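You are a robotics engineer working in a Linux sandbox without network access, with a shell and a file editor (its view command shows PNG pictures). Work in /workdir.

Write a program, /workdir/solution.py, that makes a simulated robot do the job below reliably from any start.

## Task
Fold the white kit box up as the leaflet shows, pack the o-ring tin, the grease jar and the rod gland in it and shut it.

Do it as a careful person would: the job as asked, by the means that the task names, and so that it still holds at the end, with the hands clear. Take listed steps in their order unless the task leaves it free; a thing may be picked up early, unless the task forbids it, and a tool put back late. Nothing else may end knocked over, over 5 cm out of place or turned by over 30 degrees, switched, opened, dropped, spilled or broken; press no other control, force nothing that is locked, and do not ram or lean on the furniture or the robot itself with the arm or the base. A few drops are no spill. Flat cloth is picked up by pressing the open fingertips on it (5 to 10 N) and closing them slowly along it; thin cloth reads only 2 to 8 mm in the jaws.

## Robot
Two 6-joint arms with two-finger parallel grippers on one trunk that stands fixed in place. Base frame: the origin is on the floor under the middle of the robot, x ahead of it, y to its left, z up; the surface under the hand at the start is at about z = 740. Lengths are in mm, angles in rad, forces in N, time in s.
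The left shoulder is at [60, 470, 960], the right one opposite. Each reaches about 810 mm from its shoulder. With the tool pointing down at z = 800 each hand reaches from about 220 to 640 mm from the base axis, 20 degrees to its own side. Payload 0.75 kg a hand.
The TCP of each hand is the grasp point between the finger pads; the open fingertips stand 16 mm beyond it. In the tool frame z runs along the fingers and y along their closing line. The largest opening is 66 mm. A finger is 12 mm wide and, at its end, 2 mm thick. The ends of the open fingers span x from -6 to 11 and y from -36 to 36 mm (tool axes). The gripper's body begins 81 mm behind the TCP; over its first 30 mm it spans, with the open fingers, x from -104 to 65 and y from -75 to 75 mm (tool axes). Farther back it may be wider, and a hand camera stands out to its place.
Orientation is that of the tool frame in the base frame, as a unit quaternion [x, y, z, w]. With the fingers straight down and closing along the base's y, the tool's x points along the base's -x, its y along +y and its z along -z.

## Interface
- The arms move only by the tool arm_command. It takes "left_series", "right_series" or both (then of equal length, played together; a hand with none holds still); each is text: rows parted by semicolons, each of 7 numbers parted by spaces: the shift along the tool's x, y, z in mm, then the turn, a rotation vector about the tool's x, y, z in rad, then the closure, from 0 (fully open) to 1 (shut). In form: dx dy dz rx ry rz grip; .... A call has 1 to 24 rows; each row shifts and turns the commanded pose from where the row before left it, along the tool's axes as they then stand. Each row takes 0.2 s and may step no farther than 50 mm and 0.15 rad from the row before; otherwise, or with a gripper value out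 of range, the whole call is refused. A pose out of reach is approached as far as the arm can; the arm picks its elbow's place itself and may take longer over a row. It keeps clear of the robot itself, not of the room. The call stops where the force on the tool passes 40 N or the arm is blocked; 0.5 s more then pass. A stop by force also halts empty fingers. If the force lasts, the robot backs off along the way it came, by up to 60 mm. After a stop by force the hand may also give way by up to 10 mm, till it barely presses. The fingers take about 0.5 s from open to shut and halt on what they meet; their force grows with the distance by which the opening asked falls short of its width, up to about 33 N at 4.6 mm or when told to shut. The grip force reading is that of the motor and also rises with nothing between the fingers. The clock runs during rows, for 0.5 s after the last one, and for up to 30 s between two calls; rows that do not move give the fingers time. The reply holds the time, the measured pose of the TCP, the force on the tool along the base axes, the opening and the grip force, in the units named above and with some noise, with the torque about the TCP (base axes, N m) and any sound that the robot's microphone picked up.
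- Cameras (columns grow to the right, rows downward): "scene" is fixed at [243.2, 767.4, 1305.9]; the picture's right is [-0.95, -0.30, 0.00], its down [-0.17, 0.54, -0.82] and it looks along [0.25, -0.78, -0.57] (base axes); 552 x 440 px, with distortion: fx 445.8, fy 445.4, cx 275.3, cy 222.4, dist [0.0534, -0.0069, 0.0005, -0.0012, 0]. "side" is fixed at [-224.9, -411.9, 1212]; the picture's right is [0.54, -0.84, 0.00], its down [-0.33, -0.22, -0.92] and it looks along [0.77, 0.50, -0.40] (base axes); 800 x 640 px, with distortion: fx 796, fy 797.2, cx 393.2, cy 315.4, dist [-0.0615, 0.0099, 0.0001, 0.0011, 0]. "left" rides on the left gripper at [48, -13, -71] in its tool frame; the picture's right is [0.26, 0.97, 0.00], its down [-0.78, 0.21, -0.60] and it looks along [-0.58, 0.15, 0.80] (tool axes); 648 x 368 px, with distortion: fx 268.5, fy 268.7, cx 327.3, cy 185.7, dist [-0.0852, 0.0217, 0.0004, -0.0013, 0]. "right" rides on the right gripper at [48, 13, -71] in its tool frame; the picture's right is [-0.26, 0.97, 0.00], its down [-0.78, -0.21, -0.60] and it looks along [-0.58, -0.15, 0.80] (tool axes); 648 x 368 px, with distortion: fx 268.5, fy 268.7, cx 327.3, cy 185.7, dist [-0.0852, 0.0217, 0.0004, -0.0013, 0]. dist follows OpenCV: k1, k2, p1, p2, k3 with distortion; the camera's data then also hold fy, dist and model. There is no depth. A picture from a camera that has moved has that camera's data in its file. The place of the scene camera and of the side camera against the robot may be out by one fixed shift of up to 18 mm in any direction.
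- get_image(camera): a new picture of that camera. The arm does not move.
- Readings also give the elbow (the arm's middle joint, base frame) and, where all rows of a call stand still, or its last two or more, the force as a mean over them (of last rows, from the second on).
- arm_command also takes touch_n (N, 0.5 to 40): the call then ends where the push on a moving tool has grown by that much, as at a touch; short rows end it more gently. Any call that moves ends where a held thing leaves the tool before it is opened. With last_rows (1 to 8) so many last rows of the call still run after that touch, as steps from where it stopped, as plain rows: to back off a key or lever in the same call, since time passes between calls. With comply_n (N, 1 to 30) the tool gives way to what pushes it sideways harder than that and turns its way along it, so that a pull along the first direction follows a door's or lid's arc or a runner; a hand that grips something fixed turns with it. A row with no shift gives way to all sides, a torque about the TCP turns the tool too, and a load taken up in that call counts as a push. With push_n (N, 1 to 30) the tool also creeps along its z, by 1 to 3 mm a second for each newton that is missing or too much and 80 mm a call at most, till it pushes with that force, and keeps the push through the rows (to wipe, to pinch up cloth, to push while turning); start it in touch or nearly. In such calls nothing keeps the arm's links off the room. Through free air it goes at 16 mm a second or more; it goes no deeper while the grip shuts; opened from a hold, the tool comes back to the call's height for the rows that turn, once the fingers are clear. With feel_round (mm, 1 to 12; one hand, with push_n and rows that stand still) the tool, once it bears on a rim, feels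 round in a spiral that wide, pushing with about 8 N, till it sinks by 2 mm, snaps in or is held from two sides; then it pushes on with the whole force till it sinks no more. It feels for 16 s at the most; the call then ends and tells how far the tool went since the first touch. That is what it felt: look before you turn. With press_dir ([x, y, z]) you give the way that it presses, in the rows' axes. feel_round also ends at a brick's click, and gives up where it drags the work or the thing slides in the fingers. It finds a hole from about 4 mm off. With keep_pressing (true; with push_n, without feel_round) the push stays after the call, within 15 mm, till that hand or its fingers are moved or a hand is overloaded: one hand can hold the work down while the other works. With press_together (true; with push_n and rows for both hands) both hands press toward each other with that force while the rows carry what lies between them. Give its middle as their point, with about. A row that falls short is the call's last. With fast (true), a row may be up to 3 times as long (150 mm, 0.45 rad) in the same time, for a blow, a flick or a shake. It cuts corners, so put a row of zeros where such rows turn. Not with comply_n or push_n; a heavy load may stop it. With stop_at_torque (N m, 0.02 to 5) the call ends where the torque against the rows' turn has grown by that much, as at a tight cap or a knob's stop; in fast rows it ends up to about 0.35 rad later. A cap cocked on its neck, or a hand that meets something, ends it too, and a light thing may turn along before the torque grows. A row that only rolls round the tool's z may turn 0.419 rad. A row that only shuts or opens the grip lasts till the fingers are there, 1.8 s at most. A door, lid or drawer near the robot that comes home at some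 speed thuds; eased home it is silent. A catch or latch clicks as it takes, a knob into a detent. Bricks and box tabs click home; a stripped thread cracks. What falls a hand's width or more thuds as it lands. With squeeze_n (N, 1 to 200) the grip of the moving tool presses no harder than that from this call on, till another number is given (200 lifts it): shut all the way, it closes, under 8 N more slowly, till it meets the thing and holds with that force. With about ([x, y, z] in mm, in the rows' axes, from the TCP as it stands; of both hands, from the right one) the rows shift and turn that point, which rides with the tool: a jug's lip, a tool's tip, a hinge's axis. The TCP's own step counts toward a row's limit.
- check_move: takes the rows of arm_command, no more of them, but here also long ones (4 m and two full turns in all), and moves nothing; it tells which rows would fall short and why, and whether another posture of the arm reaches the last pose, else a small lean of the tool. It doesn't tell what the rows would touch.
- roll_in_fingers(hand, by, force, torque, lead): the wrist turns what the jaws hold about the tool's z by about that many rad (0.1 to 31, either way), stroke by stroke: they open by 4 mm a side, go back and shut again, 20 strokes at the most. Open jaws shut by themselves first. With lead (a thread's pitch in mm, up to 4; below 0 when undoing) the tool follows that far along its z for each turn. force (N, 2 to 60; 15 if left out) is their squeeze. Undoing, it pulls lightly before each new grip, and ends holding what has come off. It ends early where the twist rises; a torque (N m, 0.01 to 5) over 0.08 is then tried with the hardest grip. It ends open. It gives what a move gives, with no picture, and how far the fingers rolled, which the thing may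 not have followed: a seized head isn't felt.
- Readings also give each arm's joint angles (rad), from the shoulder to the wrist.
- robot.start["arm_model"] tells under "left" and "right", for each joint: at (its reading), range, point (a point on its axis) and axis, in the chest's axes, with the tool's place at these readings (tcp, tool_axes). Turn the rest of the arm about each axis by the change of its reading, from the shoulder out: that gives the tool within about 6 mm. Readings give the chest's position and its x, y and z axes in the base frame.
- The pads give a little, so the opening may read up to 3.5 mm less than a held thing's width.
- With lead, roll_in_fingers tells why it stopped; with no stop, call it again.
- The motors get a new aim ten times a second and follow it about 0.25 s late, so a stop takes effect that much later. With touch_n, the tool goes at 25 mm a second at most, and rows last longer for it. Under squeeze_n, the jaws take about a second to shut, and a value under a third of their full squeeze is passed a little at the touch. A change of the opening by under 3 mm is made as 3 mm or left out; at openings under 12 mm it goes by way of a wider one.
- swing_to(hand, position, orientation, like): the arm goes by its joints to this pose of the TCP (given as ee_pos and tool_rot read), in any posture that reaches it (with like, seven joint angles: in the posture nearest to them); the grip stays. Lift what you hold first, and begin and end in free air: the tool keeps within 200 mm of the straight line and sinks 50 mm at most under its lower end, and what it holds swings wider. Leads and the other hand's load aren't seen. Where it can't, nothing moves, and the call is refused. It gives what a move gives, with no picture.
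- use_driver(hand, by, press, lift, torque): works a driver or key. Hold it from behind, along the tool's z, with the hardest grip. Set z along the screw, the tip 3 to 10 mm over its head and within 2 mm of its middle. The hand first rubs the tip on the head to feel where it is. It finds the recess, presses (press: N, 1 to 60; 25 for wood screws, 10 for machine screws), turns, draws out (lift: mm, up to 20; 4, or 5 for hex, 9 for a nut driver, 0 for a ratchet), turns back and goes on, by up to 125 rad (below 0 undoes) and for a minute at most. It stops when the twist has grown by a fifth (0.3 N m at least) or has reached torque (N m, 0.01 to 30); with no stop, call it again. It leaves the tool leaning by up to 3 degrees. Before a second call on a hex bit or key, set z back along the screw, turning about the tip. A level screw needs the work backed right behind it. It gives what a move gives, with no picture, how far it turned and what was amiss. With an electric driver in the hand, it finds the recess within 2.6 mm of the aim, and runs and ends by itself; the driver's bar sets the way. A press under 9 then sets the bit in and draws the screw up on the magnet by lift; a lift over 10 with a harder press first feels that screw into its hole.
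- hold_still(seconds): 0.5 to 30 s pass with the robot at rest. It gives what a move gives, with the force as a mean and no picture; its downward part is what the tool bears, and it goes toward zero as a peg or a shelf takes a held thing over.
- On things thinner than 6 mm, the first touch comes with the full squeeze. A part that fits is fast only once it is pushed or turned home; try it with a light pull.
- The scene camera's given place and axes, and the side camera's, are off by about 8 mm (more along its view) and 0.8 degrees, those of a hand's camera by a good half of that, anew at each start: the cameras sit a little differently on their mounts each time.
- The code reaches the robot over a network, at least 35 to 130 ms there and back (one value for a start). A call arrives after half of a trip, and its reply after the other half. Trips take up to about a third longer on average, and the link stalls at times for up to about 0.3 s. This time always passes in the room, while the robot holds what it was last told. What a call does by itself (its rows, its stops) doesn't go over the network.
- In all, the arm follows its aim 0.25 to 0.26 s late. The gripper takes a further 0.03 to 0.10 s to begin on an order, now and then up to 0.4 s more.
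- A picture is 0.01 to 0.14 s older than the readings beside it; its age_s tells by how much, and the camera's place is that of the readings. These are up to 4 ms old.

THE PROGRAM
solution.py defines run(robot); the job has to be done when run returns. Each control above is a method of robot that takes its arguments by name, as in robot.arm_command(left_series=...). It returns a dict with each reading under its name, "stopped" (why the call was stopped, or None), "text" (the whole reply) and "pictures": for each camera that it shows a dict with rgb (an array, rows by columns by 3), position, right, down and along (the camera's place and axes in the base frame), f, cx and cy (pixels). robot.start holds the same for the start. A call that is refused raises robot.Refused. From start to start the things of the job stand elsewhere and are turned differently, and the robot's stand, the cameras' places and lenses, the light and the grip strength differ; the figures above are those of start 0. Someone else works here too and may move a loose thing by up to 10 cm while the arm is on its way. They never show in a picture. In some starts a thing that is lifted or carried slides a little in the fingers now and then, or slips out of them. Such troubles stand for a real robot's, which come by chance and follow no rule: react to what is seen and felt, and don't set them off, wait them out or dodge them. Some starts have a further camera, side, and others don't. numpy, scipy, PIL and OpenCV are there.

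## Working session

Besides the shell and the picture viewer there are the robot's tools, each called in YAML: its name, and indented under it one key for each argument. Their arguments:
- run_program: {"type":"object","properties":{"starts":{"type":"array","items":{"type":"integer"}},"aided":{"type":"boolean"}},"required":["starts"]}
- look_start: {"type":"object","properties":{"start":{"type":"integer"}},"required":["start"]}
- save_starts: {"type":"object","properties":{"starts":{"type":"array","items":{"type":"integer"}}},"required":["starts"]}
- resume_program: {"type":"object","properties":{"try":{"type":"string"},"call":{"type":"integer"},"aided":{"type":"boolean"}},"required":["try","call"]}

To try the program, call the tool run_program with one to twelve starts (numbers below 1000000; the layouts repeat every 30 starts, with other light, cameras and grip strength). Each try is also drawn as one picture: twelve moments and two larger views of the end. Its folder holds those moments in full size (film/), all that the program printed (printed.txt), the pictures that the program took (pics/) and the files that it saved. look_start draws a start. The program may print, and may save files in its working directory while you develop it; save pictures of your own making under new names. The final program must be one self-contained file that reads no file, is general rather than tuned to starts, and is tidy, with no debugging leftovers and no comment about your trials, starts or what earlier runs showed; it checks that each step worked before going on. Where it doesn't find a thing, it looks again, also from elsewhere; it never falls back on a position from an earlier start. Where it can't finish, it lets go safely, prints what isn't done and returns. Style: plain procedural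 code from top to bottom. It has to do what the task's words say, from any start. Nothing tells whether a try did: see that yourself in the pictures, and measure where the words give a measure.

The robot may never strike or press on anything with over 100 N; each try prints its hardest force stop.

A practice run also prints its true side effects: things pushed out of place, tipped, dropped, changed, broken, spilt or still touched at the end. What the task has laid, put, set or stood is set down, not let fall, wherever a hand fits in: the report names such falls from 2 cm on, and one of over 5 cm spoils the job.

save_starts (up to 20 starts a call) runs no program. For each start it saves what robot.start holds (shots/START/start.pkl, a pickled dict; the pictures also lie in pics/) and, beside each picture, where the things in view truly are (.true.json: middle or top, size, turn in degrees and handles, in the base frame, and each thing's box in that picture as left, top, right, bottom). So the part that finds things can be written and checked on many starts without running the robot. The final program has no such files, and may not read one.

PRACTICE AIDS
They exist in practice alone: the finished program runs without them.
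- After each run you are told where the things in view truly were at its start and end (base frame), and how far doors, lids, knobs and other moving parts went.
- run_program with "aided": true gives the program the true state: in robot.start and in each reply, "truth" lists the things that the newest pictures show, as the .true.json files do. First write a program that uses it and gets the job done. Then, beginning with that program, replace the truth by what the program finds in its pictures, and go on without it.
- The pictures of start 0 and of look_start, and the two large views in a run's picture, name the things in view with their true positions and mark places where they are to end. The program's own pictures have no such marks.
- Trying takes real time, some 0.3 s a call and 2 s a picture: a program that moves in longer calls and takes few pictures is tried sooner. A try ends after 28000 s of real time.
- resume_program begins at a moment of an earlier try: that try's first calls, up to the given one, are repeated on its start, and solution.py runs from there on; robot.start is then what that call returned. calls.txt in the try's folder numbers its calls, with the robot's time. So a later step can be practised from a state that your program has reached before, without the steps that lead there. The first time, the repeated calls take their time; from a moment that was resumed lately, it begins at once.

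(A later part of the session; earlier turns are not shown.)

```bash
cd /workdir; sed -n 1,420p src/e_steps.py
```

```text
# ---------------------------------------------------------------- moves that many steps share

# Where the hands wait, with the box in view between their open fingers.
READY = {'left': pose(leaning(-80, 3, -15), (330, 320, 1050)), 'right': pose(leaning(58, 9, 25), (282, -210, 1005))}

# Where on the table (x, y, turn) the arms reach best for each part of the job.
NEAR_SIDE_PLACE, FAR_SIDE_PLACE, FRONT_PLACE = (435, 40, 0), (343, 28, 0), (370, 25, 0)
LID_PLACE, PACKING_PLACE = (355, 55, -15), (365, -10, -15)


def until(done, step, what, tries=4):
    """Do a step and look, as often as it takes to work."""
    for _ in range(tries):
        if done():
            return
        try:
            step()
        except Failed as reason:
            print('%s: %s; trying again' % (what, reason))
            let_go()
        look()
    if not done():
        raise GiveUp(what)


def withdraw(*hands):
    """Straight up, then to the waiting poses."""
    for hand in hands:
        move(hand, [raised(S.goal[hand], max(15, TABLE + 120 - S.goal[hand][2, 3]))], 20)
    travel({hand: READY[hand] for hand in hands}, OPEN)


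def let_go():
    """Loosen the jaws and draw the hands back out of whatever they were doing."""
    for _ in range(3):
        try:
            busy = [hand for hand in HANDS if np.linalg.norm(S.goal[hand][:3, 3] - READY[hand][:3, 3]) > 20]
            for hand in busy:
                play({hand: [row(tool(hand), S.opening[hand])]}, yielding=True)
                if S.reply[hand + '_opening'] > 0.5:
                    jaws(hand, min(OPEN, S.reply[hand + '_opening'] + 14), squeeze_n=200)
                move(hand, [backed(S.goal[hand], 55)], 12)
            if busy:
                withdraw(*busy)
            return
        except Failed as reason:
            print('drawing back: %s' % reason)


def come_down(hand, T, opening):
    travel({hand: raised(T, max(20, TABLE + 120 - T[2, 3]))}, opening)
    glance(hand)
    move(hand, [T], 20)


def smooth(keys, step=6):
    """Rows that lead through key rows in small steps."""
    path = [keys[0]]
    for (A, opening_a, force_a), (B, opening_b, force_b) in zip(keys, keys[1:]):
        poses = line(A, B, step, 0.08)
        for T, u in zip(poses, np.arange(1, len(poses) + 1) / len(poses)):
            path.append(row(T, opening_a + (opening_b - opening_a) * u, force_a + (force_b - force_a) * u))
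    return path


def from_box(path):
    return [row(S.box @ T, opening, S.box[:3, :3] @ force) for T, opening, force in path]


def here(hand):
    return row(inverse(S.box) @ S.goal[hand], S.opening[hand])


def work(hand, path, brace=0.0, yielding=False):
    """Follow rows given in the box frame. With brace, the hand that holds the box down leans against the push."""
    paths = {hand: from_box(path)}
    if brace:
        helper = other(hand)
        S.drift[helper] = np.zeros(6)
        paths[helper] = [row(S.goal[helper], 0, -S.pressure * UP - brace * force * (1, 1, 0)) for _, _, force in paths[hand]]
    play(paths, yielding)


def tip_at(R, point):
    return pose(R, np.asarray(point, float) - R @ TIP)


def on_card(R, x, y):
    """The pose at which the shut fingertips touch flat card with their lowest corner."""
    return tip_at(R, (x, y, CARD + abs(R[2, 0]) * TIP_WIDTH / 2 + abs(R[2, 1]) * 2.1))


def hold_down(hand, T, force):
    """Press the shut fingertips on the card at a pose in the box frame."""
    T = S.box @ T
    come_down(hand, raised(T, 10), 0)
    play({hand: [row(raised(T, z), 0) for z in (6, 3, 0)] + [row(T, 0, -force * k * UP) for k in (0.2, 0.5, 1, 1)]})
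    S.pressure, S.anchor = force, apply(tool(hand), TIP)


def follow(hand):
    """The box goes where the fingertips that hold it down have gone."""
    tip = apply(tool(hand), TIP)
    S.box, S.anchor = shift(*(tip - S.anchor)[:2]) @ S.box, tip


def pinch(hand, what, least, most):
    if not least <= jaws(hand, 0) <= most:
        raise Failed('the jaws missed the %s' % what)


def cramped(T):
    """By how much the hand's body at a low pose comes too near the robot's own front."""
    corners = [(x, s * y, z) for x, y, z in ((65, 22, -66), (65, 22, -92), (32, 75, -81), (-32, 75, -81)) for s in (1, -1)]
    return max(0, 205 - apply(T, corners)[:, 0].min())


def lies_at(place, within=8):
    off = between(on_table(*place), S.box)
    return np.linalg.norm(off[3:]) < within and abs(off[2]) < within / 200


# ---------------------------------------------------------------- sliding the blank

def places_toward(place):
    a, b = box_state(), np.array([np.radians(place[2]), *place[:2]])
    count = int(max(np.linalg.norm(b[1:] - a[1:]) / 10, abs(b[0] - a[0]) * 25)) + 3
    return [box_at(state) for state in np.linspace(a, a + 1.08 * (b - a), count)]


def dragging_poses(hand, places):
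    """Poses of a fingertip that rides on the blank through places, at a spot that the arm reaches well."""
    def riding(point, tilt):
        return raised(on_card(leaning(heading(hand, point), tilt), *point[:2]), TABLE)

    def least_tilt(point):
        return next((tilt for tilt in range(40) if stretch(hand, riding(point, tilt)) < 510), 40)

    choices = []
    for x in (0, -55, 55):
        for y in ((-115, -60, -170) if hand == 'right' else (200, 150, 260)):
            points = np.array([apply(B, (x, y, 0)) for B in places])
            tilts = np.linspace(least_tilt(points[0]), least_tilt(points[-1]), len(points))
            poses = [riding(point, tilt) for point, tilt in zip(points, tilts)]
            far = max(0, max(stretch(hand, T) for T in poses) - 520)
            tight = max(cramped(T) for T in poses) + max(0, points[:, 0].max() - 520)
            choices.append((3 * len(choices) + tilts.max() + far + 3 * tight, poses))
    return min(choices, key=lambda choice: choice[0])[1]


def slide_blank(place):
    places, paths = places_toward(place), {}
    for hand in ('right', 'left'):
        poses = dragging_poses(hand, places)
        way = poses[-1][:3, 3] - poses[0][:3, 3]
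        force = -8 * UP + 3 * way / (np.linalg.norm(way) + 2)
        hold_down(hand, inverse(S.box) @ poses[0], 8)
        paths[hand] = [row(T, 0, force) for T in poses + poses[-1:]] + [row(poses[-1], 0, -6 * UP)]
    play(paths)
    S.box = places[-1]
    withdraw(*HANDS)


# ---------------------------------------------------------------- the side walls

def hinge(point, outward, ahead, tilt, skew):
    """A crease of the floor, and how the open hand stands astride it: tilted along it toward ahead."""
    outward, ahead = np.array([*outward, 0.0]), np.array([*ahead, 0.0])
    return SimpleNamespace(point=np.array([*point, 0.0]), outward=outward, ahead=ahead, tilt=tilt, skew=skew,
                           outer=np.sign(np.cross(UP, ahead) @ outward))


def astride(crease, lean):
    """Tool axes astride a crease, leaning outward so that the outer finger is the lower."""
    return (rz(crease.skew * crease.outer) @ turn(np.cross(UP, crease.outward), lean)
            @ turn(np.cross(crease.ahead, UP), crease.tilt) @ pointing(-UP, np.cross(UP, crease.ahead)))


def finger_corner(crease, R, offset):
    """From the TCP to the lower corner of the fingertip that stands at an offset outward."""
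    corners = [R @ (TIP + (x, crease.outer * offset, 0)) for x in (-TIP_WIDTH / 2, TIP_WIDTH / 2)]
    return min(corners, key=lambda corner: corner[2])


def outer_tip(crease, r, z, lean, push=0.0, lift=0.0, opening=OPEN):
    """A row with the outer fingertip r out from the crease and z up, pushing inward and lifting."""
    R = astride(crease, lean)
    T = pose(R, crease.point + r * crease.outward + z * UP - finger_corner(crease, R, opening / 2))
    return row(T, opening, lift * UP - push * crease.outward)


def lever_up(hand, crease, name):
    """One fingertip presses on the floor beside the crease while the other bears on the side's cut edge.
    Turning the hand then bends the crease, so that the side stays a little off the table."""
    def levering(angle, z, down, opening):
        R = astride(crease, 2.8 - angle)
        T = pose(R, crease.point - 4.5 * crease.outward + (CARD + z) * UP - finger_corner(crease, R, -29))
        return row(T, opening, -down * UP)

    come_down(hand, S.box @ levering(0, 12, 0, OPEN)[0], OPEN)
    work(hand, [levering(0, z, down, OPEN) for z, down in ((7, 0), (3, 0), (0, 0), (0, 2), (0, 4))])
    jaws(hand, 58, 2)
    work(hand, [levering(0, 0, down, 58) for down in (8, 14, 14)])
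    if jaws(hand, 42, squeeze_n=11) < 50:
        raise Failed('the fingertip slid over the card')
    work(hand, [levering(a, 0, 14, 42) for a in np.linspace(1, 31, 13)], yielding=True)
    wait(2)
    width = S.reply[hand + '_opening']
    note('* lever', hand, width, S.reply[hand + '_grip_force'])
    expect(name, 12 if width > 46 else 0)
    work(hand, [levering(31, z, down, width + 1) for z, down in ((0, 6), (0, 0), (5, 0), (12, 0))], yielding=True)
    jaws(hand, OPEN, 1, squeeze_n=200)
    withdraw(hand)


def fold_over(hand, crease, angle, weight, shove):
    """Push a side up from its angle and far past upright, so that it springs back to upright."""
    def over(a, lean, push, lift):
        r, z = 0.76 * WALL * polar(a)
        return outer_tip(crease, r, z + CARD, lean, push, lift, 30)

    if angle < 40:
        keys = [outer_tip(crease, WALL + 10, 12, 12), outer_tip(crease, WALL + 6, 2.5, 12),
                outer_tip(crease, WALL * 0.88, 2.5, 12), outer_tip(crease, WALL * 0.75, WALL * 0.3, 12, 2),
                outer_tip(crease, WALL * 0.4, WALL * 0.5, 12, 3, 0, 48)]
    else:
        r = WALL * polar(angle)[0]
        keys = [outer_tip(crease, r + 24, WALL * 0.6, 12), outer_tip(crease, r * 0.5 + 6, WALL * 0.6, 12, 2, 0, 48)]
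    come_down(hand, S.box @ keys[0][0], OPEN)
    follow(other(hand))
    keys += [over(a, 12 + (a - 90) * 0.2, *(polar(a)[::-1] * a / 33)) for a in (90, 104, 118, 132)]
    work(hand, smooth(keys), 0.5)
    follow(other(hand))
    path = [over(132 + 18 * u, 21, shove, -4 - weight * u) for u in np.linspace(0, 1, 7)]
    work(hand, path, 0.5)
    wait(4)
    keys = [outer_tip(crease, r, z, lean, opening=opening) for r, z, lean, opening in
            ((-WALL * 0.4, WALL * 0.65, 18, 30), (0, WALL * 0.8, 15, 30), (18, WALL * 0.8, 10, 40), (18, WALL + 25, 5, 40))]
    work(hand, smooth(path[-1:] + keys, 12), 0.3)


def raise_side(s):
    hand, angle = 'right' if s < 0 else 'left', S.angles[side(s)]
    if angle < 7:
        lever_up(hand, hinge((s * SIDE_X, s * 60), (s, 0), (0, -s), 18 - 6 * s, 4), side(s))
        return
    if s < 0:
        crease, weight, shove = hinge((-SIDE_X, -20), (-1, 0), (0, 1), 20, 4), 12, 2.5
        hold_down('left', on_card(ry(-10) @ rx(-36) @ rz(115) @ DOWN, 35, 10), 16)
    else:
        crease, weight, shove = hinge((SIDE_X, 40), (1, 0), (0, -1), 38, 4), 10, 0
        hold_down('right', on_card(ry(-11) @ rx(34) @ rz(17) @ DOWN, -35, 10), 16)
    expect(side(s), 88, ear(s, 1), ear(s, -1))
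    fold_over(hand, crease, angle, weight, shove)
    withdraw(hand, other(hand))


# ---------------------------------------------------------------- the ears

def edge_grip(name, angles, point, toward, flip):
    """The pose (box frame) that takes a panel by its faces at a point, the fingers pointing along it."""
    R = pointing(np.array([*toward, 0.0]), flip * UP)
    return panel_pose(name, angles) @ pose(R, (*point, CARD / 2) - R[:, 0] * TIP[0])


def ear_grip(s, e, angle, radius, depth):
    angles = {side(s): min(S.angles[side(s)], 90), ear(s, e): angle}
    return edge_grip(ear(s, e), angles, (s * (147.5 - depth), e * (83.3 + radius)), (-s, 0), -e)


def take_from_above(hand, T, opening, what, least=0.8, most=5):
    T = S.box @ T
    come_down(hand, raised(T, 42), opening)
    move(hand, [T], 12)
    pinch(hand, what, least, most)


def turn_ear(s, e):
    hand, helper = ('left', 'right') if e > 0 else ('right', 'left')
    y = -170 if e > 0 else 200
    hold_down(helper, on_card(S.box[:3, :3].T @ leaning(heading(helper, apply(S.box, (0, y, 0))), 10), 0, y), 12)
    angle = max(S.angles[ear(s, e)], -8 if s < 0 else -35)
    take_from_above(hand, ear_grip(s, e, angle, 45, 4), 58, 'ear')
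    expect(ear(s, e), 89)
    work(hand, [row(ear_grip(s, e, a, 45, 4), 0) for a in np.linspace(angle, 157, int((157 - angle) / 8) + 2)])
    wait(4)
    work(hand, [row(ear_grip(s, e, a, 45, 4), 0) for a in np.linspace(157, 90, 9)])
    jaws(hand, 26)
    withdraw(hand, helper)


# ---------------------------------------------------------------- the front wall

FRONT = hinge((0, -END_Y), (0, -1), (1, 0), 12, 0)
FRONT_PANELS = ('front wall', 'wall top', 'inner wall')


def hold_floor():
    hold_down('left', on_card(rx(-30) @ pointing(-UP, np.array([0.0, 1.0, 0.0])), 0, 40), 14)


def tip_tray():
    """Tip the tray forward by an ear: that bends the front wall's crease, and the wall then stays off the table."""
    grip = ear_grip(-1, -1, S.angles[ear(-1, -1)] - 3, 34, 16)
    take_from_above('right', grip, 36, 'ear')
    expect('front wall', 16)
    path = [about((0, -END_Y, CARD / 2), rx(a)) @ grip for a in np.linspace(0, 40, 12)]
    work('right', [row(T, 0, -2 * UP) for T in path])
    wait(1)
    work('right', [row(T, 0) for T in path[::-1]])
    jaws('right', 33)
    withdraw('right')


def stand_front_wall():
    """Slip a finger under the front wall and push it upright; it springs back half way."""
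    crease = hinge((0, -END_Y), (0, -1), (1, 0), 12, 4)
    keys = [outer_tip(crease, *key) for key in ((122, 12, 12), (116, 6, 15), (98, 6, 20), (90, 28, 20), (68, 45, 20, 1),
                                                (30, 45, 12, 2), (0, 45, 6, 3))]
    hold_floor()
    come_down('right', S.box @ keys[0][0], OPEN)
    expect('front wall', 47)
    work('right', smooth(keys, 8), 0.3)
    wait(1)
    keys = keys[-1:] + [outer_tip(crease, *key) for key in ((45, 45, 12), (80, 75, 12), (80, 125, 12), (160, 125, 20))]
    work('right', smooth(keys, 15), 0.3)
    withdraw('right', 'left')


def break_wall_top():
    """Take the inner wall by its faces and bend the crease at the top of the front wall."""
    def holding(wall, top, distance=37, opening=0, push=0.0):
        R = astride(FRONT, 90 - wall - top)
        r, z = 52.9 * polar(wall) + distance * polar(wall + top)
        T = pose(R, FRONT.point + r * FRONT.outward + (z + CARD / 2) * UP - R[:, 0] * TIP[0])
        return row(T, opening, -push * (polar(wall)[0] * FRONT.outward + polar(wall)[1] * UP))

    wall, top = S.angles['front wall'], S.angles['wall top']
    hold_floor()
    travel({'right': S.box @ holding(wall, top, 100)[0]}, 46)
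    move('right', [S.box @ holding(wall, top)[0]])
    pinch('right', 'inner wall', 0.8, 5)
    expect('front wall', 37)
    expect('wall top', 48, 'inner wall')
    path = [holding(wall + (70 - wall) * u, top, push=12 * u) for u in (0.25, 0.5, 0.75, 1)]
    path += [holding(70, top + (42 - top) * u, push=12) for u in np.linspace(0, 1, 8)]
    work('right', path + [holding(70 - 45 * u, 42 + 55 * u, push=12 - 9 * u) for u in np.linspace(0, 1, 9)], 0.3)
    wait(3)
    work('right', [holding(25 + 18 * u, 97 - 47 * u) for u in np.linspace(0, 1, 6)])
    jaws('right', 40)
    move('right', [S.box @ holding(43, 50, 97)[0]])
    withdraw('right', 'left')


def inner_tip(r, z, lean, opening, push=0.0, down=0.0):
    """A row with the inner fingertip r out from the front crease and z up."""
    R = astride(FRONT, lean)
    T = pose(R, FRONT.point + r * FRONT.outward + z * UP - R @ (TIP - (0, FRONT.outer * opening / 2, 0)))
    return row(T, opening, -down * UP - push * FRONT.outward)


def roll_inner_wall():
    """The inner finger rolls the inner wall over the ears while the outer one stands the front wall up."""
    hold_floor()
    travel({'right': S.box @ inner_tip(70, 120, 20, OPEN)[0]}, OPEN)
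    move('right', [S.box @ inner_tip(70, 78, 20, OPEN)[0]], 20)
    follow('left')
    for name in FRONT_PANELS:
        expect(name, 90)
    keys = [inner_tip(*key) for key in ((70, 78, 20, OPEN), (20, 78, 20, OPEN, 1), (-15, 72, 20, OPEN, 2, 1),
                                        (-38, 60, 22, 64, 1, 2))]
    work('right', smooth(keys), 0.3)
    keys = keys[-1:] + [inner_tip(*key) for key in ((-43, 50, 20, 57, 0, 3), (-41, 36, 12, 49, 0, 4))]
    work('right', smooth(keys, 3), 0.3)
    keys = keys[-1:] + [inner_tip(*key) for key in ((-33, 24, 5, 38, 0, 4), (-30, 14, 0, 33, 0, 2), (-31, 5, 0, 34, 0, 3))]
    work('right', smooth(keys, 3) + keys[-1:] * 2, yielding=True)
    checkpoint('low')
    S.latched = seat_tabs()
    jaws('right', 30, squeeze_n=200)
    withdraw('right', 'left')


def seat_tabs():
    """Pinch the two walls together while rising, which lifts the tabs over the floor; then push them into the slots."""
    def straddling(z, opening, y=WALL_Y, down=0.0):
        return row(tip_at(astride(FRONT, 0), (0, y, z)), opening, -down * UP)

    S.clicks = 0
    for _ in range(3):
        for opening, z in ((26, 5), (21, 8), (17, 11), (13, 13), (9, 13)):
            work('right', [straddling(z, S.opening['right'], WALL_Y + (opening - 9) / 2)] * 2, yielding=True)
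            jaws('right', opening)
            note('seat', opening, S.reply['right_opening'], S.reply['right_grip_force'])
        jaws('right', 0, 5, squeeze_n=8)
        note('seat shut', S.reply['right_opening'], S.reply['right_grip_force'])
        work('right', [straddling(z, 0, down=down) for z, down in ((11, 2), (9, 4), (7, 6), (6, 8), (6, 8))], yielding=True)
        jaws('right', 0, squeeze_n=200)
        note('seat down', S.reply['right_opening'], S.reply['right_grip_force'], S.clicks)
        if S.clicks:
            return True
        jaws('right', 33)
        work('right', [straddling(5, 33, WALL_Y + 11)] * 3, yielding=True)
    return False


def fold_front_wall():
    wall, top = S.angles['front wall'], S.angles['wall top']
    if top > 30:
        roll_inner_wall()
    elif wall > 33:
        break_wall_top()
    elif wall > 9:
        stand_front_wall()
    else:
        tip_tray()


# ---------------------------------------------------------------- the back wall, the wings and the flap
```

```bash
cd /workdir; sed -n 420,730p src/e_steps.py; cat src/y_truth.py src/z_dev.py src/d_look.py
```

```text
# ---------------------------------------------------------------- the back wall, the wings and the flap

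def wall_grip(x, tilt):
    return tip_at(ry(-tilt) @ DOWN, (x, WALL_Y, 18))


def take_front_wall(hand, x, tilt):
    take_from_above(hand, wall_grip(x, tilt), 40, 'front wall', 5, 13)


def leave_front_wall(hand):
    jaws(hand, 33)
    withdraw(hand)


def carry_box(place):
    take_front_wall('right', 0, 12)
    target = on_table(*place) @ wall_grip(0, 12)
    move('right', [raised(S.goal['right'], 3), raised(target, 3), target], 12, 1)
    S.box = on_table(*place)
    leave_front_wall('right')


def raise_back_wall():
    """Tip the tray onto its back while the lid lies on the table; the back wall then stays well up."""
    take_front_wall('left', -15, 8)
    expect('back wall', 33, 'lid')
    path = [about((0, END_Y, CARD / 2), rx(-a)) @ wall_grip(-15, 8) for a in np.linspace(0, 92, 24)]
    work('left', [row(T, 0, -2 * UP) for T in path])
    wait(3)
    work('left', [row(T, 0) for T in path[::-1]])
    leave_front_wall('left')


def lid_panel_grip(name, angle):
    angles = {**S.angles, name: angle}
    if name == 'lid flap':
        return edge_grip(name, angles, (0, 333), polar(-80), -1)
    s = 1 if name == wing(1) else -1
    return edge_grip(name, angles, (s * 129.5, 274), polar(-90 - s * np.interp(angle, (105, 140), (4, 26))), s)


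def bend(name, farthest, rest):
    """Take a wing or the flap by its faces and bend it so far that it springs back to rest."""
    angle = S.angles[name]
    T = S.box @ lid_panel_grip(name, angle)
    travel({'left': pose(leaning(-90, 35), (390, 350, 1000))}, 46)
    travel({'left': backed(T, 60)})
    move('left', [T], 12)
    pinch('left', name, 0.8, 5)
    expect(name, rest)
    work('left', [row(lid_panel_grip(name, a), 0) for a in np.linspace(angle, farthest, int((farthest - angle) / 6) + 3)])
    wait(4)
    work('left', [row(lid_panel_grip(name, a), 0) for a in np.linspace(farthest, rest, 10)])
    jaws('left', 26)
    move('left', [backed(S.goal['left'], 70)], 20)


# name: how far it is bent, where it comes to rest, the least angle that will do
LID_BENDS = {wing(1): (168, 91, 85), wing(-1): (168, 91, 85), 'lid flap': (124, 70, 60)}


def unbent():
    return [name for name, (_, _, least) in LID_BENDS.items() if S.angles[name] < least]


def bend_wings_and_flap():
    take_front_wall('right', 0, 12)
    for name in unbent():
        bend(name, *LID_BENDS[name][:2])
    travel({'left': pose(leaning(-90, 35), (390, 350, 1000))})
    travel({'left': READY['left']}, OPEN)
    leave_front_wall('right')


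# ---------------------------------------------------------------- the tin, the jar and the gland

def item_grip(point, direction, tilt):
    """The right hand's pose round an item that stands on point (x, y, z), the fingertips just clear of the ground."""
    R = leaning(direction, tilt)
    return pose(R, np.asarray(point, float) + 11 * UP - R @ (TIP[0], 0, 9))


def best_grip(name):
    """Direction and tilt: as upright as the reach allows, with the fingers clear of the other items."""
    point, choices = S.items[name], []
    for swing in (0, 20, -20, 40, -40, 60, -60, 80, -80):
        direction = heading('right', point) + swing
        fingers = [point[:2] + r * polar(direction + 90) for r in (-42, 42)]
        room = min(np.linalg.norm(f - p[:2]) - ITEMS[n][0] / 2 for f in fingers for n, p in S.items.items() if n != name)
        for tilt in range(8, 45, 4):
            T = item_grip(point, direction, tilt)
            strain = max(0, 20 - room) + max(0, stretch('right', T) - 570) + cramped(T)
            choices.append((abs(swing) / 20 + tilt / 2 + strain, direction, tilt))
    return min(choices)[1:]


def pick_up(name):
    """Take an item in the right hand and lift it a little; gives the hand's tilt."""
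    for _ in range(4):
        point = S.items[name]
        direction, tilt = best_grip(name)
        travel({'right': raised(item_grip(point, direction, tilt), 90)}, OPEN)
        find_item_below(name)
        if np.linalg.norm(S.items[name] - point) < 15:
            break
    T = item_grip(S.items[name], direction, tilt)
    move('right', [raised(T, 50), T], 12)
    if abs(jaws('right', 0, 5) - ITEMS[name][0] + 1.5) > 5:
        raise Failed('the jaws missed the %s' % name)
    return tilt


def put_down(name, point, direction, tilt, height):
    """Carry the held item at a height above the table and set it on a point."""
    T = item_grip(point, direction, tilt)
    move('right', [raised(S.goal['right'], height)])
    travel({'right': raised(T, height - (point[2] - TABLE))})
    if S.reply['right_opening'] < ITEMS[name][0] - 8:
        raise Failed('the %s slipped out' % name)
    move('right', [raised(T, 10)])
    move('right', [raised(T, -1)], 4, 1)
    jaws('right', min(OPEN, ITEMS[name][0] + 11))
    S.items[name] = np.array(point, float)
    move('right', [raised(T, 75)])


def too_far(point):
    return stretch('right', item_grip(point, heading('right', point), 8)) > 570


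def in_the_way(name):
    point, margin = S.items[name], ITEMS[name][0] / 2 + 10
    swept = [apply(inverse(B), point) for B in places_toward(NEAR_SIDE_PLACE)]
    return point[1] > -205 - margin or any(abs(p[0]) < 150 + margin and p[1] > -202 - margin for p in swept)


def parking_place(name):
    """A bare spot on the table beside the work, clear of the other items."""
    choices = []
    for x in range(320, 600, 15):
        for y in range(-262, -400, -15):
            point = np.array([x, y, TABLE])
            room = min(np.linalg.norm(point - p) for n, p in S.items.items() if n != name)
            cost = np.linalg.norm(point - S.items[name]) / 30 + max(0, 95 - room)
            choices.append((cost + 100 * too_far(point + (15, 0, 0)) + 100 * (1 - bare_table(name, point)), x, y))
    return np.array([*min(choices)[1:], TABLE])


def park(name):
    point = parking_place(name)
    tilt = pick_up(name)
    directions = heading('right', point) + np.arange(0, 90, 10)
    wrists = np.degrees([backward('right', item_grip(point, direction, tilt))[3:5] for direction in directions])
    put_down(name, point, directions[np.argmax((abs(wrists[:, 0]) < 95) & (wrists[:, 1] > 24))], tilt, 36)


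def in_box(name):
    x, y, _ = apply(inverse(S.box), S.items[name])
    return abs(x) < 85 and abs(y) < 75


def pack(name):
    if too_far(S.items[name]):
        park(name)
    else:
        tilt = pick_up(name)
        put_down(name, apply(S.box, (*ITEMS[name][2], CARD)), np.degrees(box_state()[0]), tilt, 75)
    withdraw('right')


# ---------------------------------------------------------------- shutting

def on_lid(wall, lid, lean, gap=1.0, down=0.0):
    """A row with the left hand's shut fingertips on the lid's outer face."""
    point = apply(panel_pose('lid', {'back wall': wall, 'lid': lid}), (0, 272, -gap))
    return row(tip_at(rx(-lean) @ rz(-90) @ DOWN, point), 0, -down * UP)


def lowering(start, end, rows, weight=0.0):
    return [on_lid(90, start + (end - start) * u, 45 - (start + (end - start) * u) / 5, down=weight * u)
            for u in np.linspace(0, 1, rows)]


FACING_FRONT = rx(46) @ rz(-90) @ DOWN


def before_front(y, z):
    """The right hand's pose with both open fingertips toward the front wall."""
    return S.box @ tip_at(FACING_FRONT, (0, y, z))


def on_flap(lid, flap):
    point = apply(panel_pose('lid flap', {'back wall': 90, 'lid': lid, 'lid flap': flap}), (0, 331, 0))
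    return row(tip_at(FACING_FRONT, point - FACING_FRONT[:, 0] * TIP_WIDTH / 2), OPEN)


def shut_lid():
    """The left hand swings the lid over while the right one backs the box, then steers the flap in behind the wall."""
    wall, lid = S.angles['back wall'] - 2, S.angles['lid']
    stop = before_front(-89, 36)
    travel({'right': raised(backed(stop, 40), 40)}, OPEN)
    move('right', [backed(stop, 15), stop], 10)
    start = S.box @ on_lid(wall - 7, lid, 74 - lid / 2, 3)[0]
    travel({'left': pose(leaning(-90, 35), (390, 380, 1000))}, 0)
    travel({'left': backed(start, 55)})
    move('left', [start])
    for name in ('back wall', 'lid', 'lid flap', wing(1), wing(-1)):
        expect(name, 90)
    path = [on_lid(wall + (90 - wall) * u, lid, (72 - lid / 2) * (1 - u) + (45 - lid / 5) * u, 3) for u in np.linspace(0, 1, 14)]
    work('left', path + lowering(lid, 62, 14))
    checkpoint('over')
    move('right', [before_front(-122, 42), before_front(-122, 92)], 10)
    work('left', lowering(62, 68, 4))
    work('right', [on_flap(68, a) for a in np.linspace(55, 125, 13)])
    play({'left': from_box(lowering(68, 77, 6)),
          'right': from_box([on_flap(a, 125 - 1.5 * (a - 68)) for a in np.linspace(68, 77, 6)])})
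    move('right', [shift(*S.box[:3, :3] @ (0, -35, 3)) @ S.goal['right'], before_front(-100, 40)], 6)
    work('left', lowering(77, 84, 5, 3))
    lag = tool('left')[2, 3] - S.goal['left'][2, 3]
    note('lag', lag)
    if lag > 9:
        raise Failed('the lid does not go down')
    work('left', lowering(84, 91, 5, 7))
    wait(3)
    move('left', [raised(S.goal['left'], 25)], 5)
    move('right', [backed(S.goal['right'], 30)])
    withdraw('left', 'right')


# ---------------------------------------------------------------- the job

def begin(robot):
    S.robot, S.reply, S.clicks, S.latched = robot, robot.start, 0, False
    S.errors, S.box, S.items = np.zeros(24), None, {}
    S.doubt = np.diag(np.r_[np.tile([0.03, 0.015, 0.02, 0.06, 0.035, 0.04, 0.01, 0.01, 0.005, 6, 6, 6], 2), 0, 0, 0] ** 2)
    S.angles, S.unsure = {name: 0.0 for name in PANELS}, set()
    S.drift, S.command, S.goal, S.trust, S.opening, S.mount = {}, {}, {}, {}, {}, {}
    for hand in HANDS:
        start_afresh(hand)
        S.command[hand], S.trust[hand], S.opening[hand] = pose(DOWN, S.command[hand][:3, 3]), 2, OPEN


def clear_the_way():
    def blocking():
        return [name for name in ITEMS if in_the_way(name) or too_far(S.items[name])]

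    def park_next():
        park(min(blocking(), key=lambda name: S.items[name][1]))
        withdraw('right')
        find_items()

    find_items()
    until(lambda: not blocking(), park_next, 'making room for the blank', 7)


def fold_tray():
    for s, place in ((-1, NEAR_SIDE_PLACE), (1, FAR_SIDE_PLACE)):
        until(lambda: lies_at(place, 12), lambda: slide_blank(place), 'sliding the blank into reach')
        if s < 0:
            calibrate(FINE_VIEWS)
            checkpoint('fine')
        until(lambda: S.angles[side(s)] > 82, lambda: raise_side(s), 'folding up the ' + side(s), 9)
    checkpoint('sides')
    for s, place in ((1, FAR_SIDE_PLACE), (-1, FRONT_PLACE)):
        for e in (1, -1):
            until(lambda: lies_at(place, 12), lambda: slide_blank(place), 'sliding the blank into reach')
            until(lambda: S.angles[ear(s, e)] > 78, lambda: turn_ear(s, e), 'turning in the ' + ear(s, e))
    checkpoint('ears')
    until(lambda: S.latched, fold_front_wall, 'rolling the front wall', 9)
    checkpoint('front')


def fold_lid():
    until(lambda: lies_at(LID_PLACE, 12), lambda: carry_box(LID_PLACE), 'moving the box into reach')
    until(lambda: S.angles['back wall'] > 26, raise_back_wall, 'folding up the back wall')
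    checkpoint('back')
    until(lambda: not unbent(), bend_wings_and_flap, 'folding in the wings and the flap')
    checkpoint('lid')


def pack_and_shut():
    until(lambda: lies_at(PACKING_PLACE, 12), lambda: carry_box(PACKING_PLACE), 'moving the box to the items')
    for name in ITEMS:
        def pack_and_check():
            find_items()
            pack(name)
            find_items()
        until(lambda: in_box(name), pack_and_check, 'packing the ' + name, 5)
    checkpoint('packed')
    until(lambda: S.angles['back wall'] > 82 and S.angles['lid'] > 85, shut_lid, 'shutting the lid')


def run(robot):
    begin(robot)
    try:
        survey()
        checkpoint('coarse')
        clear_the_way()
        fold_tray()
        fold_lid()
        pack_and_shut()
        print('The box is folded, packed and shut.')
    except (Failed, GiveUp) as reason:
        let_go()
        print('Not done: %s, and the steps after it.' % reason)


def box_doubt(): return [.005, .4, .4]
def snapshots(cams):
    for c in cams:
        if c in HANDS or c in D.cams: take_picture(c)
def look():
    D.fresh = set(); snapshots(('left', 'right', 'scene')); S.box = true_box()
    for n in PANELS:
        if n in D.fresh and n != 'floor': S.angles[n] = D.truth[n]['now']
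    S.unsure = set(); report('look')
def glance(hand):
    take_picture(hand); off = between(S.box, true_box())
    if np.linalg.norm(off[3:]) > 12: report('moved'); raise Failed('the box has been moved')
def items_from_truth():
    for n in ITEMS: S.items[n] = np.array([*D.truth[n]['centre'][:2], D.truth[n]['foot_top_z'][0]])
def find_items():
    travel({'right': pose(leaning(20, -8, 10), (360, -240, 1030))}, OPEN); snapshots(('right',)); travel({'right': READY['right']}); snapshots(('right',)); items_from_truth(); report('items')
def find_item_below(name): take_picture('right'); items_from_truth(); report('below')
def bare_table(name, point): return float(point[1] > -290 and point[0] > 330 and point[0] < 575)
def survey():
    D.cams = list(S.robot.start['pictures'])
    for h in HANDS: S.mount[h], q = fit_mount(h, S.robot.start['pictures'][h]); note('mount', h, q)
    travel(READY); snapshots(('left', 'right', 'scene', 'side')); S.box = true_box(); report('start')
    calibrate(COARSE_VIEWS); look()


# ================================================================ development hooks (not in the final program)
import pickle, time, traceback
np.set_printoptions(precision=1, suppress=True, linewidth=220)
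D = SimpleNamespace(out=None, calls=0, log=[], truth={}, fresh=set(), data=[])
def note(*a): print('#%d' % D.calls, *a, file=D.out, flush=True)
def short(n): return ''.join(w[0] for w in n.split())
def take_truth(r):
    for t in r.get('truth') or []:
        n = t['name'].replace('white kit box ', ''); D.truth[n] = t; D.fresh.add(n)
    now = {t['name'].replace('white kit box ', ''): t for t in r.get('truth') or []}
    for s in (1, -1):
        for e in (1, -1):
            if side(s) not in now and ear(s, e) in now and 'white kit box' in now:
                p = apply(inverse(true_box()), now[ear(s, e)]['pivot']); a = np.array(now[ear(s, e)]['axis']) @ true_box()[:3, :3]
                a = a * np.sign(a[0] * (p[0] - s * SIDE_X) + a[2] * (p[2] - 1.35))
                D.truth[side(s)] = dict(now=float(np.degrees(np.arctan2(a[2], s * a[0])))); D.fresh.add(side(s))
def true_box():
    b = D.truth['white kit box']; return on_table(*b['centre'][:2], b['yaw'])
def state(): return {k: v for k, v in vars(S).items() if k not in ('robot', 'reply')}
class Spy:
    def __init__(s, robot): s.r = robot; s.start = robot.start; s.Refused = robot.Refused
    def arm_command(s, **k):
        r = s.r.arm_command(**k); D.calls += 1
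        D.data.append({a: v for a, v in r.items() if a not in ('pictures', 'truth', 'text')})
        extra = [l for l in r['text'].split('\n') if not l.startswith(('left_', 'right_', 'time_s', 'chest', 'left joints', 'right joints', 'truth', 'stops so far'))]
        if extra: note('>>', extra)
        return r
    def hold_still(s, **k): D.calls += 1; return s.r.hold_still(**k)
    def get_image(s, camera):
        r = s.r.get_image(camera=camera); D.calls += 1; take_truth(r); p = dict(r['pictures'][camera])
        p['rgb'] = cv2.imencode('.png', p['rgb'])[1]
        D.log.append(dict(call=D.calls, tag=[f.name for f in traceback.extract_stack()[-6:-1]], cam=camera, pic=p, truth=r.get('truth'), S=pickle.dumps(state()),
                          reply={k: v for k, v in S.reply.items() if k not in ('pictures', 'truth', 'arm_model')}))
        return r
_play = play
def play(paths, yielding=False):
    who = [f.name for f in traceback.extract_stack()[-4:-1] if f.name not in ('work', 'until', '<lambda>')]
    try: _play(paths, yielding)
    finally:
        for h in paths:
            T, G, B = tool(h), S.goal[h], S.box if S.box is not None else np.eye(4)
            note('   ', '/'.join(who), h[0], 't=%.0f' % S.reply['time_s'], 'at', apply(inverse(B), T[:3, 3]), 'err', B[:3, :3].T @ (T[:3, 3] - G[:3, 3]), 'F', S.reply[h + '_wrist_force'], 'op', S.reply[h + '_opening'], 'd %d' % stretch(h, G))
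def checkpoint(name): pickle.dump((state(), D.truth, D.calls), open(name + '.pkl', 'wb')); note('* saved', name)
def restore(path):
    st, D.truth, D.calls = pickle.load(open(path, 'rb')); vars(S).update(st)
def report(tag=''):
    b = D.truth.get('white kit box')
    if b: note('* truth', tag, b['centre'], b['yaw'], b['tilt'], ' '.join('%s=%.0f' % (short(n), D.truth[n]['now']) for n in PANELS if n in D.fresh and abs(D.truth[n].get('now', 0)) > 1.5),
               ' '.join('%s(%.0f,%.0f,%.0f|%s)' % (n[0], *D.truth[n]['centre'], D.truth[n].get('tilt')) for n in ITEMS if n in D.fresh))
    D.fresh = set()
_print = print
def print(*a, **k):
    _print(*a, **k)
    if 'file' not in k: note('* print', *a)
def wrap(main):
    def run(robot):
        D.out = open('log.txt', 'w'); take_truth(robot.start); t0 = time.time()
        try: main(Spy(robot))
        except BaseException: note('* crash', traceback.format_exc()); raise
        finally:
            note('* end', 'sim %.0f real %.0f' % (S.reply['time_s'], time.time() - t0), time.ctime(t0))
            pickle.dump(D.log, open('log.pkl', 'wb')); pickle.dump(D.data, open('data.pkl', 'wb'))
    return run
def restore_at(run, call):
    L = [e for e in pickle.load(open('/workdir/runs/%s/log.pkl' % run, 'rb')) if e['call'] <= call]
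    assert L[-1]['call'] == call
    vars(S).update(pickle.loads(L[-1]['S'])); D.calls = call; D.cams = ['scene']
    for e in L[-3:]: take_truth(e)


# Views of the blank for calibration: a place over it (box frame), then the tool's swing, tilt and roll.
COARSE_VIEWS = [((-60, 0, 220), 0, 0, 0), ((-40, -40, 120), 0, 10, 45), ((0, 0, 130), 0, 30, -45)]
FINE_VIEWS = [((-40, -40, 120), 0, 10, 45), ((0, 0, 110), 0, 40, 110), ((-20, 0, 150), 0, 10, 0), ((0, 30, 110), 0, 35, -110),
              ((-110, 0, 110), 40, 30, 0), ((-90, 100, 130), -20, -10, -30)]


def calibrate(views):
    S.doubt[24:], S.doubt[:, 24:] = 0, 0
    S.doubt[24:, 24:] = np.diag(box_doubt()) ** 2
    for hand, s in (('left', 1), ('right', -1)):
        for (x, y, z), swing, tilt, roll in views:
            point = apply(S.box, (x, y * s if y > 50 else y, z))
            point[0] = np.clip(point[0], 300, 480)
            R = leaning(heading(hand, point) + s * swing, tilt, s * roll)
            while stretch(hand, pose(R, point)) > 560:
                point += 5 * unit((SHOULDER[hand] - point) * (1, 1, 0))
            travel({hand: pose(R, point)}, OPEN)
            learn_from_blank(hand)
        withdraw(hand)
        learn_from_blank(hand)


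def expect(name, angle, *stirred):
    S.angles[name] = angle
    S.unsure.update((name, *stirred))
```

```bash
cd /workdir; cat src/c_see.py; cat b.sh l.sh; ls dev runs | head -150 | tr '\n' ' '
```

```text
# ---------------------------------------------------------------- cameras

def camera_pose(picture):
    """The camera's pose as given with its picture."""
    U, _, V = np.linalg.svd(np.column_stack([picture['right'], picture['down'], picture['along']]))
    return pose(U @ V, picture['position'])


def project(picture, camera, points):
    """Pixels of points, for a camera at a pose in the points' frame."""
    P = apply(inverse(camera), points)
    depth = np.maximum(P[..., 2], 1e-3)
    x, y = P[..., 0] / depth, P[..., 1] / depth
    k1, k2, p1, p2, k3 = picture['dist']
    r = np.minimum(x * x + y * y, 3)
    k = 1 + k1 * r + k2 * r ** 2 + k3 * r ** 3
    return np.stack([picture['f'] * (x * k + 2 * p1 * x * y + p2 * (r + 2 * x * x)) + picture['cx'],
                     picture['fy'] * (y * k + 2 * p2 * x * y + p1 * (r + 2 * y * y)) + picture['cy']], -1)


def sample(image, pixels, outside=np.nan):
    return map_coordinates(image, [pixels[..., 1], pixels[..., 0]], order=1, cval=outside)


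def edge_normals(picture, camera, points, along, outward):
    """Pixels of points on edges, and the edges' outward normals in the picture."""
    u = project(picture, camera, points)
    t = project(picture, camera, points + 0.3 * along) - u
    n = t[:, ::-1] * (1, -1) / (np.linalg.norm(t, axis=1, keepdims=True) + 1e-12)
    return u, n * np.sign(((project(picture, camera, points + 0.3 * outward) - u) * n).sum(1))[:, None]


def robust_fit(residuals, x, steps, prior, scale, rounds):
    """Gauss-Newton from x with a prior (an inverse covariance) about zero; gives x, what the data say of it,
    and the residuals."""
    for _ in range(rounds):
        r = residuals(x)
        J = np.array([(residuals(x + d) - r) / d.sum() for d in np.diag(steps)]).T
        w = 1 / (1 + (r / (2 * scale)) ** 2) / scale ** 2
        information = J.T @ (J * w[:, None])
        x = x - np.linalg.solve(information + prior, J.T @ (w * r) + prior @ x)
    return x, information, residuals(x)


NUDGE_STEPS = [1e-4] * 3 + [0.01] * 3


def nominal_mount(hand):
    s = 1 if hand == 'left' else -1
    return pose(rz(90 - s * 14.85) @ rx(-36.65), (48, -13 * s, -71))


def fit_mount(hand, picture):
    """The hand camera's pose in the tool frame, from the outlines of the open fingers; and how well they fit."""
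    y = OPEN / 2
    edges = [((0, y, 16.07), (5.6, y, 16.07), (0, 0, 1)), ((-2.8, y + 0.2, 14.07), (-16.3, y + 3.9, -23.9), (-1, 0, 0)),
             ((8.3, y + 3.36, 13.07), (13.4, y + 14, -11.9), (1, 1, 0))]
    edges = np.r_[edges, np.array(edges) * (1, -1, 1)]
    points, along, outward = np.array([(a + (b - a) * u, unit(b - a), n) for a, b, n in edges
                                       for u in np.linspace(0, 1, 10)]).transpose(1, 0, 2)
    grey = cv2.GaussianBlur(picture['rgb'].astype(np.float32).mean(2), (0, 0), 0.6)
    mount, x = nominal_mount(hand), np.zeros(6)
    for reach in (30, 22, 15, 8, 4, 2, 2):
        u, n = edge_normals(picture, mount @ nudge(x), points, along, outward)
        offsets = np.arange(-reach - 2, reach + 2.01, 0.25)
        profile = sample(grey, u[:, None] + n[:, None] * offsets[:, None], 0)
        rise = np.where(profile[:, :-16] > 75, 0, profile[:, 12:-4] - profile[:, 4:-12])
        found, seen = u + n * offsets[8:-8][rise.argmax(1)][:, None], rise.max(1) > 25
        x, _, r = robust_fit(lambda x: ((project(picture, mount @ nudge(x), points) - found) * n).sum(1)[seen],
                             x, NUDGE_STEPS, np.diag([200.0] * 3 + [0.28] * 3) ** 2, reach / 5, 3)
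    return mount @ nudge(x), np.sum(abs(r) < 0.8) / len(points)


def finger_mask(picture, mount, opening):
    """The pixels that a hand's own fingers cover."""
    tip = [(-2.1, 0, 16), (7.7, 0, 16), (7.7, 2, 16), (-2.1, 2, 16), (-22, 5, -40), (19, 5, -40), (19, 26, -40),
           (-22, 26, -40)]
    root = [(x, y, z) for x in (-26, 21) for y, z in ((5, -40), (28, -40), (28, -62), (4, -62))]
    mask = np.zeros(picture['rgb'].shape[:2], np.uint8)
    for part in (tip, root):
        for s in (1, -1):
            corners = (np.array(part) + (0, opening / 2, 0)) * (1, s, 1)
            points = np.array([a + (b - a) * u for a in corners for b in corners for u in (0, 0.25, 0.5)])
            pixels = np.clip(project(picture, mount, points), -3000, 3000).astype(np.int32)
            cv2.fillConvexPoly(mask, cv2.convexHull(pixels), 1)
    return cv2.dilate(mask, np.ones((5, 5))) > 0


def take_picture(name):
    return dict(S.robot.get_image(camera=name)['pictures'][name])


# ---------------------------------------------------------------- calibrating the arms on the flat blank

RIM, SLIT, CREASE = range(3)
BLANK_RIM = [[(0, -198.4), (35, -198.4)], [(38, -201.4), (68, -201.4)], [(71, -198.4), (91.4, -198.4), (94.1, -143)],
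             [(99.5, -143), (138.5, -143), (148, -123), (147.7, -83.3)], [(149.5, -83.3), (149.5, 83.3)],
             [(147.3, 83.3), (147, 123.5), (137.3, 143), (104, 143)],
             [(104.7, 150.2), (115.6, 159.9), (123.6, 171), (130.9, 184.5), (136, 195.7), (135.3, 276.7), (91.5, 293.9)],
             [(85.6, 303), (74.7, 344.8), (0, 344.8)]]
BLANK_SLITS = [[(38, -79.7), (68, -79.7)], [(99, -88), (99, -136)], [(97.7, 88), (97.7, 136)]]
BLANK_CREASES = [[(96.2, -75), (96.2, 75)], [(0, 86.4), (90, 86.4)], [(103, 83.2), (143, 83.2)],
                 [(103, -82.6), (143, -82.6)], [(0, 139.4), (85, 139.4)], [(91, 152), (91, 288)], [(0, 300.2), (80, 300.2)]]


def blank_marks():
    """Points on the lines of the flat blank, with each line's direction, outward normal and kind."""
    marks = []
    for kind, chains in enumerate((BLANK_RIM, BLANK_SLITS, BLANK_CREASES)):
        for a, b in (pair for chain in chains for pair in zip(np.array(chain), np.array(chain[1:]))):
            length, t = np.linalg.norm(b - a), unit(b - a)
            n = max(1, int((length - 3) / 5))
            for u in (np.arange(n) - (n - 1) / 2) * 5 + length / 2:
                marks += [(*((a + t * u) * (s, 1)), CARD, t[1] * s, -t[0], 0, kind) for s in (1, -1)]
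    marks = np.array(marks)
    return marks[:, :3], np.cross(UP, marks[:, 3:6]), marks[:, 3:6], marks[:, 6].astype(int)


def find_marks(picture, light, camera, marks, reach):
    """Search across each mark of the blank for its line in the picture: where, the normal, and whether found."""
    points, along, outward, kind = marks
    u, n = edge_normals(picture, camera, points, along, outward)
    offsets = np.arange(-reach - 5, reach + 5.01, 0.5)
    pixels = u[:, None] + n[:, None] * offsets[:, None]
    profile = np.mean([sample(light, pixels + (n[:, ::-1] * (k, -k))[:, None]) for k in (-1.5, 0, 1.5)], 0)

    def at(*steps):
        return np.mean([profile[:, 10 + k:len(offsets) - 10 + k] for k in steps], 0)

    beside = np.minimum(at(-10), at(10))
    rim = np.where(at(-6) > 0.72, at(-2) - at(2), 0) / 0.13
    slit = np.where(beside > 0.72, beside - at(-2, 0, 2), 0) / 0.13
    groove = at(-3, -1, 1, 3)
    crease = np.where((groove > 0.65) & (abs(at(-10) - at(10)) < 0.06), at(-10, -9, 9, 10) - groove, 0) / 0.03
    score = np.nan_to_num(np.choose(kind[:, None], [rim, slit, crease])) * np.isfinite(at(-10, 0, 10))
    offsets, each = offsets[10:-10], np.arange(len(points))
    best = (score * (1 - 0.3 * (offsets / reach) ** 2)).argmax(1)
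    seen = (score[each, best] > 1) & (best > 0) & (best < len(offsets) - 1) & (apply(inverse(camera), points)[:, 2] > 20)
    best = np.clip(best, 1, len(offsets) - 2)
    best = np.clip(best - 1 + np.argmax([score[each, best + k] for k in (-1, 0, 1)], 0), 1, len(offsets) - 2)
    a, b, c = (score[each, best + k] for k in (-1, 0, 1))
    offset = offsets[best] + 0.5 * np.clip((a - c) / (2 * (a - 2 * b + c) - 1e-9), -0.5, 0.5)
    return u + n * offset[:, None], n, seen & (a > 0) & (c > 0)


def fit_blank(picture, light, camera, prior, reaches):
    """The camera's pose over the flat blank, what the picture says of it, and how many marks fit."""
    marks, x = blank_marks(), np.zeros(6)
    for reach in reaches:
        found, n, seen = find_marks(picture, light, camera @ nudge(x), marks, reach)
        seen &= (marks[3] != CREASE) | (reach <= 8)
        points, found, n = marks[0][seen], found[seen], (n * np.where(marks[3] == CREASE, 0.5, 1)[:, None])[seen]
        x, information, r = robust_fit(lambda x: ((project(picture, camera @ nudge(x), points) - found) * n).sum(1),
                                       x, NUDGE_STEPS, prior, max(0.6, reach / 3), 2)
    return camera @ nudge(x), information, np.sum(abs(r) < 1)


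def box_state():
    return np.array([np.arctan2(S.box[1, 0], S.box[0, 0]), S.box[0, 3], S.box[1, 3]])


def box_at(state):
    return on_table(state[1], state[2], np.degrees(state[0]))


def learn_from_blank(hand):
    """One Kalman step on the arms' errors and the blank's place, from a picture of the flat blank."""
    picture = take_picture(hand)
    blue = cv2.GaussianBlur(picture['rgb'][..., 2].astype(np.float32), (0, 0), 0.7)
    light = np.where(finger_mask(picture, S.mount[hand], S.reply[hand + '_opening']), np.nan, blue / np.percentile(blue, 92))

    def camera(x):
        return inverse(box_at(x[24:])) @ tool(hand, x[:24]) @ S.mount[hand]

    x = np.r_[S.errors, box_state()]
    expected = camera(x)
    J = np.array([between(expected, camera(x + d)) / 1e-4 for d in np.eye(len(x)) * 1e-4]).T
    noise = np.diag([0.002] * 3 + [0.5] * 3) ** 2
    spread = J @ S.doubt @ J.T + noise
    prior, wide = np.linalg.inv(spread), spread[0, 0] + spread[1, 1] > 0.025 ** 2
    starts = [np.zeros(6)] + [s * np.linalg.cholesky(spread)[:, k] for k in range(3 * wide) for s in (1.3, -1.3)]
    reaches = (30, 20, 12, 8, 4, 3) if wide else (12, 8, 4, 3)
    fits = [fit_blank(picture, light, expected @ nudge(d), prior, reaches) for d in starts]
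    seen, information, count = max(fits, key=lambda fit: fit[2])
    surprise = between(expected, seen)
    if not wide:
        surprise = np.linalg.solve(information + prior * 1e-3, (information + prior) @ surprise)
    spread = spread + 2 * np.linalg.inv(information + prior * 1e-3)
    misfit = surprise @ np.linalg.solve(spread, surprise)
    note('calib', hand, count, surprise * (57.3, 57.3, 57.3, 1, 1, 1), 'chi %.1f' % misfit)
    if count < 40 or misfit > 60:
        return False
    aim = joints_for(hand, S.goal[hand])
    gain = S.doubt @ J.T @ np.linalg.inv(spread)
    x = x + gain @ surprise
    S.errors, S.box, S.doubt = x[:24], box_at(x[24:]), S.doubt - gain @ J @ S.doubt
    S.goal[hand] = tool_at(hand, aim)
    return True
#!/bin/bash
cd /workdir; cat src/a_geom.py src/b_arm.py src/c_see.py src/d_look.py src/e_steps.py src/z_dev.py "$@" > solution.py; echo "run = wrap(run)" >> solution.py; python3 -m py_compile solution.py
#!/bin/bash
# l.sh run-glob [grep] [width]
for d in $(ls -d /workdir/runs/$1*); do echo "== $d"; grep -E "${2:-\* |>>}" $d/log.txt | sed 's/  */ /g; s/\.0\([],]\)/\1/g; s/\[ /[/g' | cut -c1-${3:-170}; done
dev: aud.py aud2.py aud3.py aud4.py aud5.py core.py crop.py ctl.py dd.py do.py do2.py do3.py do4.py do5.py do6.py e1.py e10.py e11.py e12.py e13.py e14.py e15.py e16.py e17.py e18.py e19.py e2.py e20.py e21.py e22.py e23.py e24.py e25.py e26.py e27.py e28.py e29.py e3.py e4.py e5.py e6.py e7.py e8.py e9.py fing.py fing2.py fit0.py fr.py fr2.py fr3.py fr4.py hull.py kin.py kin2.py lay.py lib.py mock.py model.py mont.py o3.py ops.py opt.py opt2.py q.py rv.py st.py stiff.py stiff2.py t2.py t3.py t4.py view.py vis.py x1.py  runs: 003_start0 004_start11 005_start0 005_start12 005_start26 005_start7 006_start14 007_start14 008_start26 009_start26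 010_start26 011_start26 012_start26 013_start26 014_start26 015_start26 016_start26 016_start3 017_start26 018_start26 019_start26 020_start26 021_start26 022_start26 023_start26 024_start26 025_start26 026_start26 027_start26 028_start26 029_start26 030_start26 031_start26 032_start26 033_start26 034_start26 035_start26 036_start26 037_start26 038_start26 039_start26 040_start26 041_start26 042_start26 043_start26 044_start26 045_start26 046_start26 047_start26 048_start26 049_start0 049_start3 049_start6 050_start3 051_start3 052_start0 052_start12 052_start21 052_start7 053_start0 054_start0 054_start12 054_start21 054_start3 055_start0 055_start21 055_start9 056_start21 057_start21 
```

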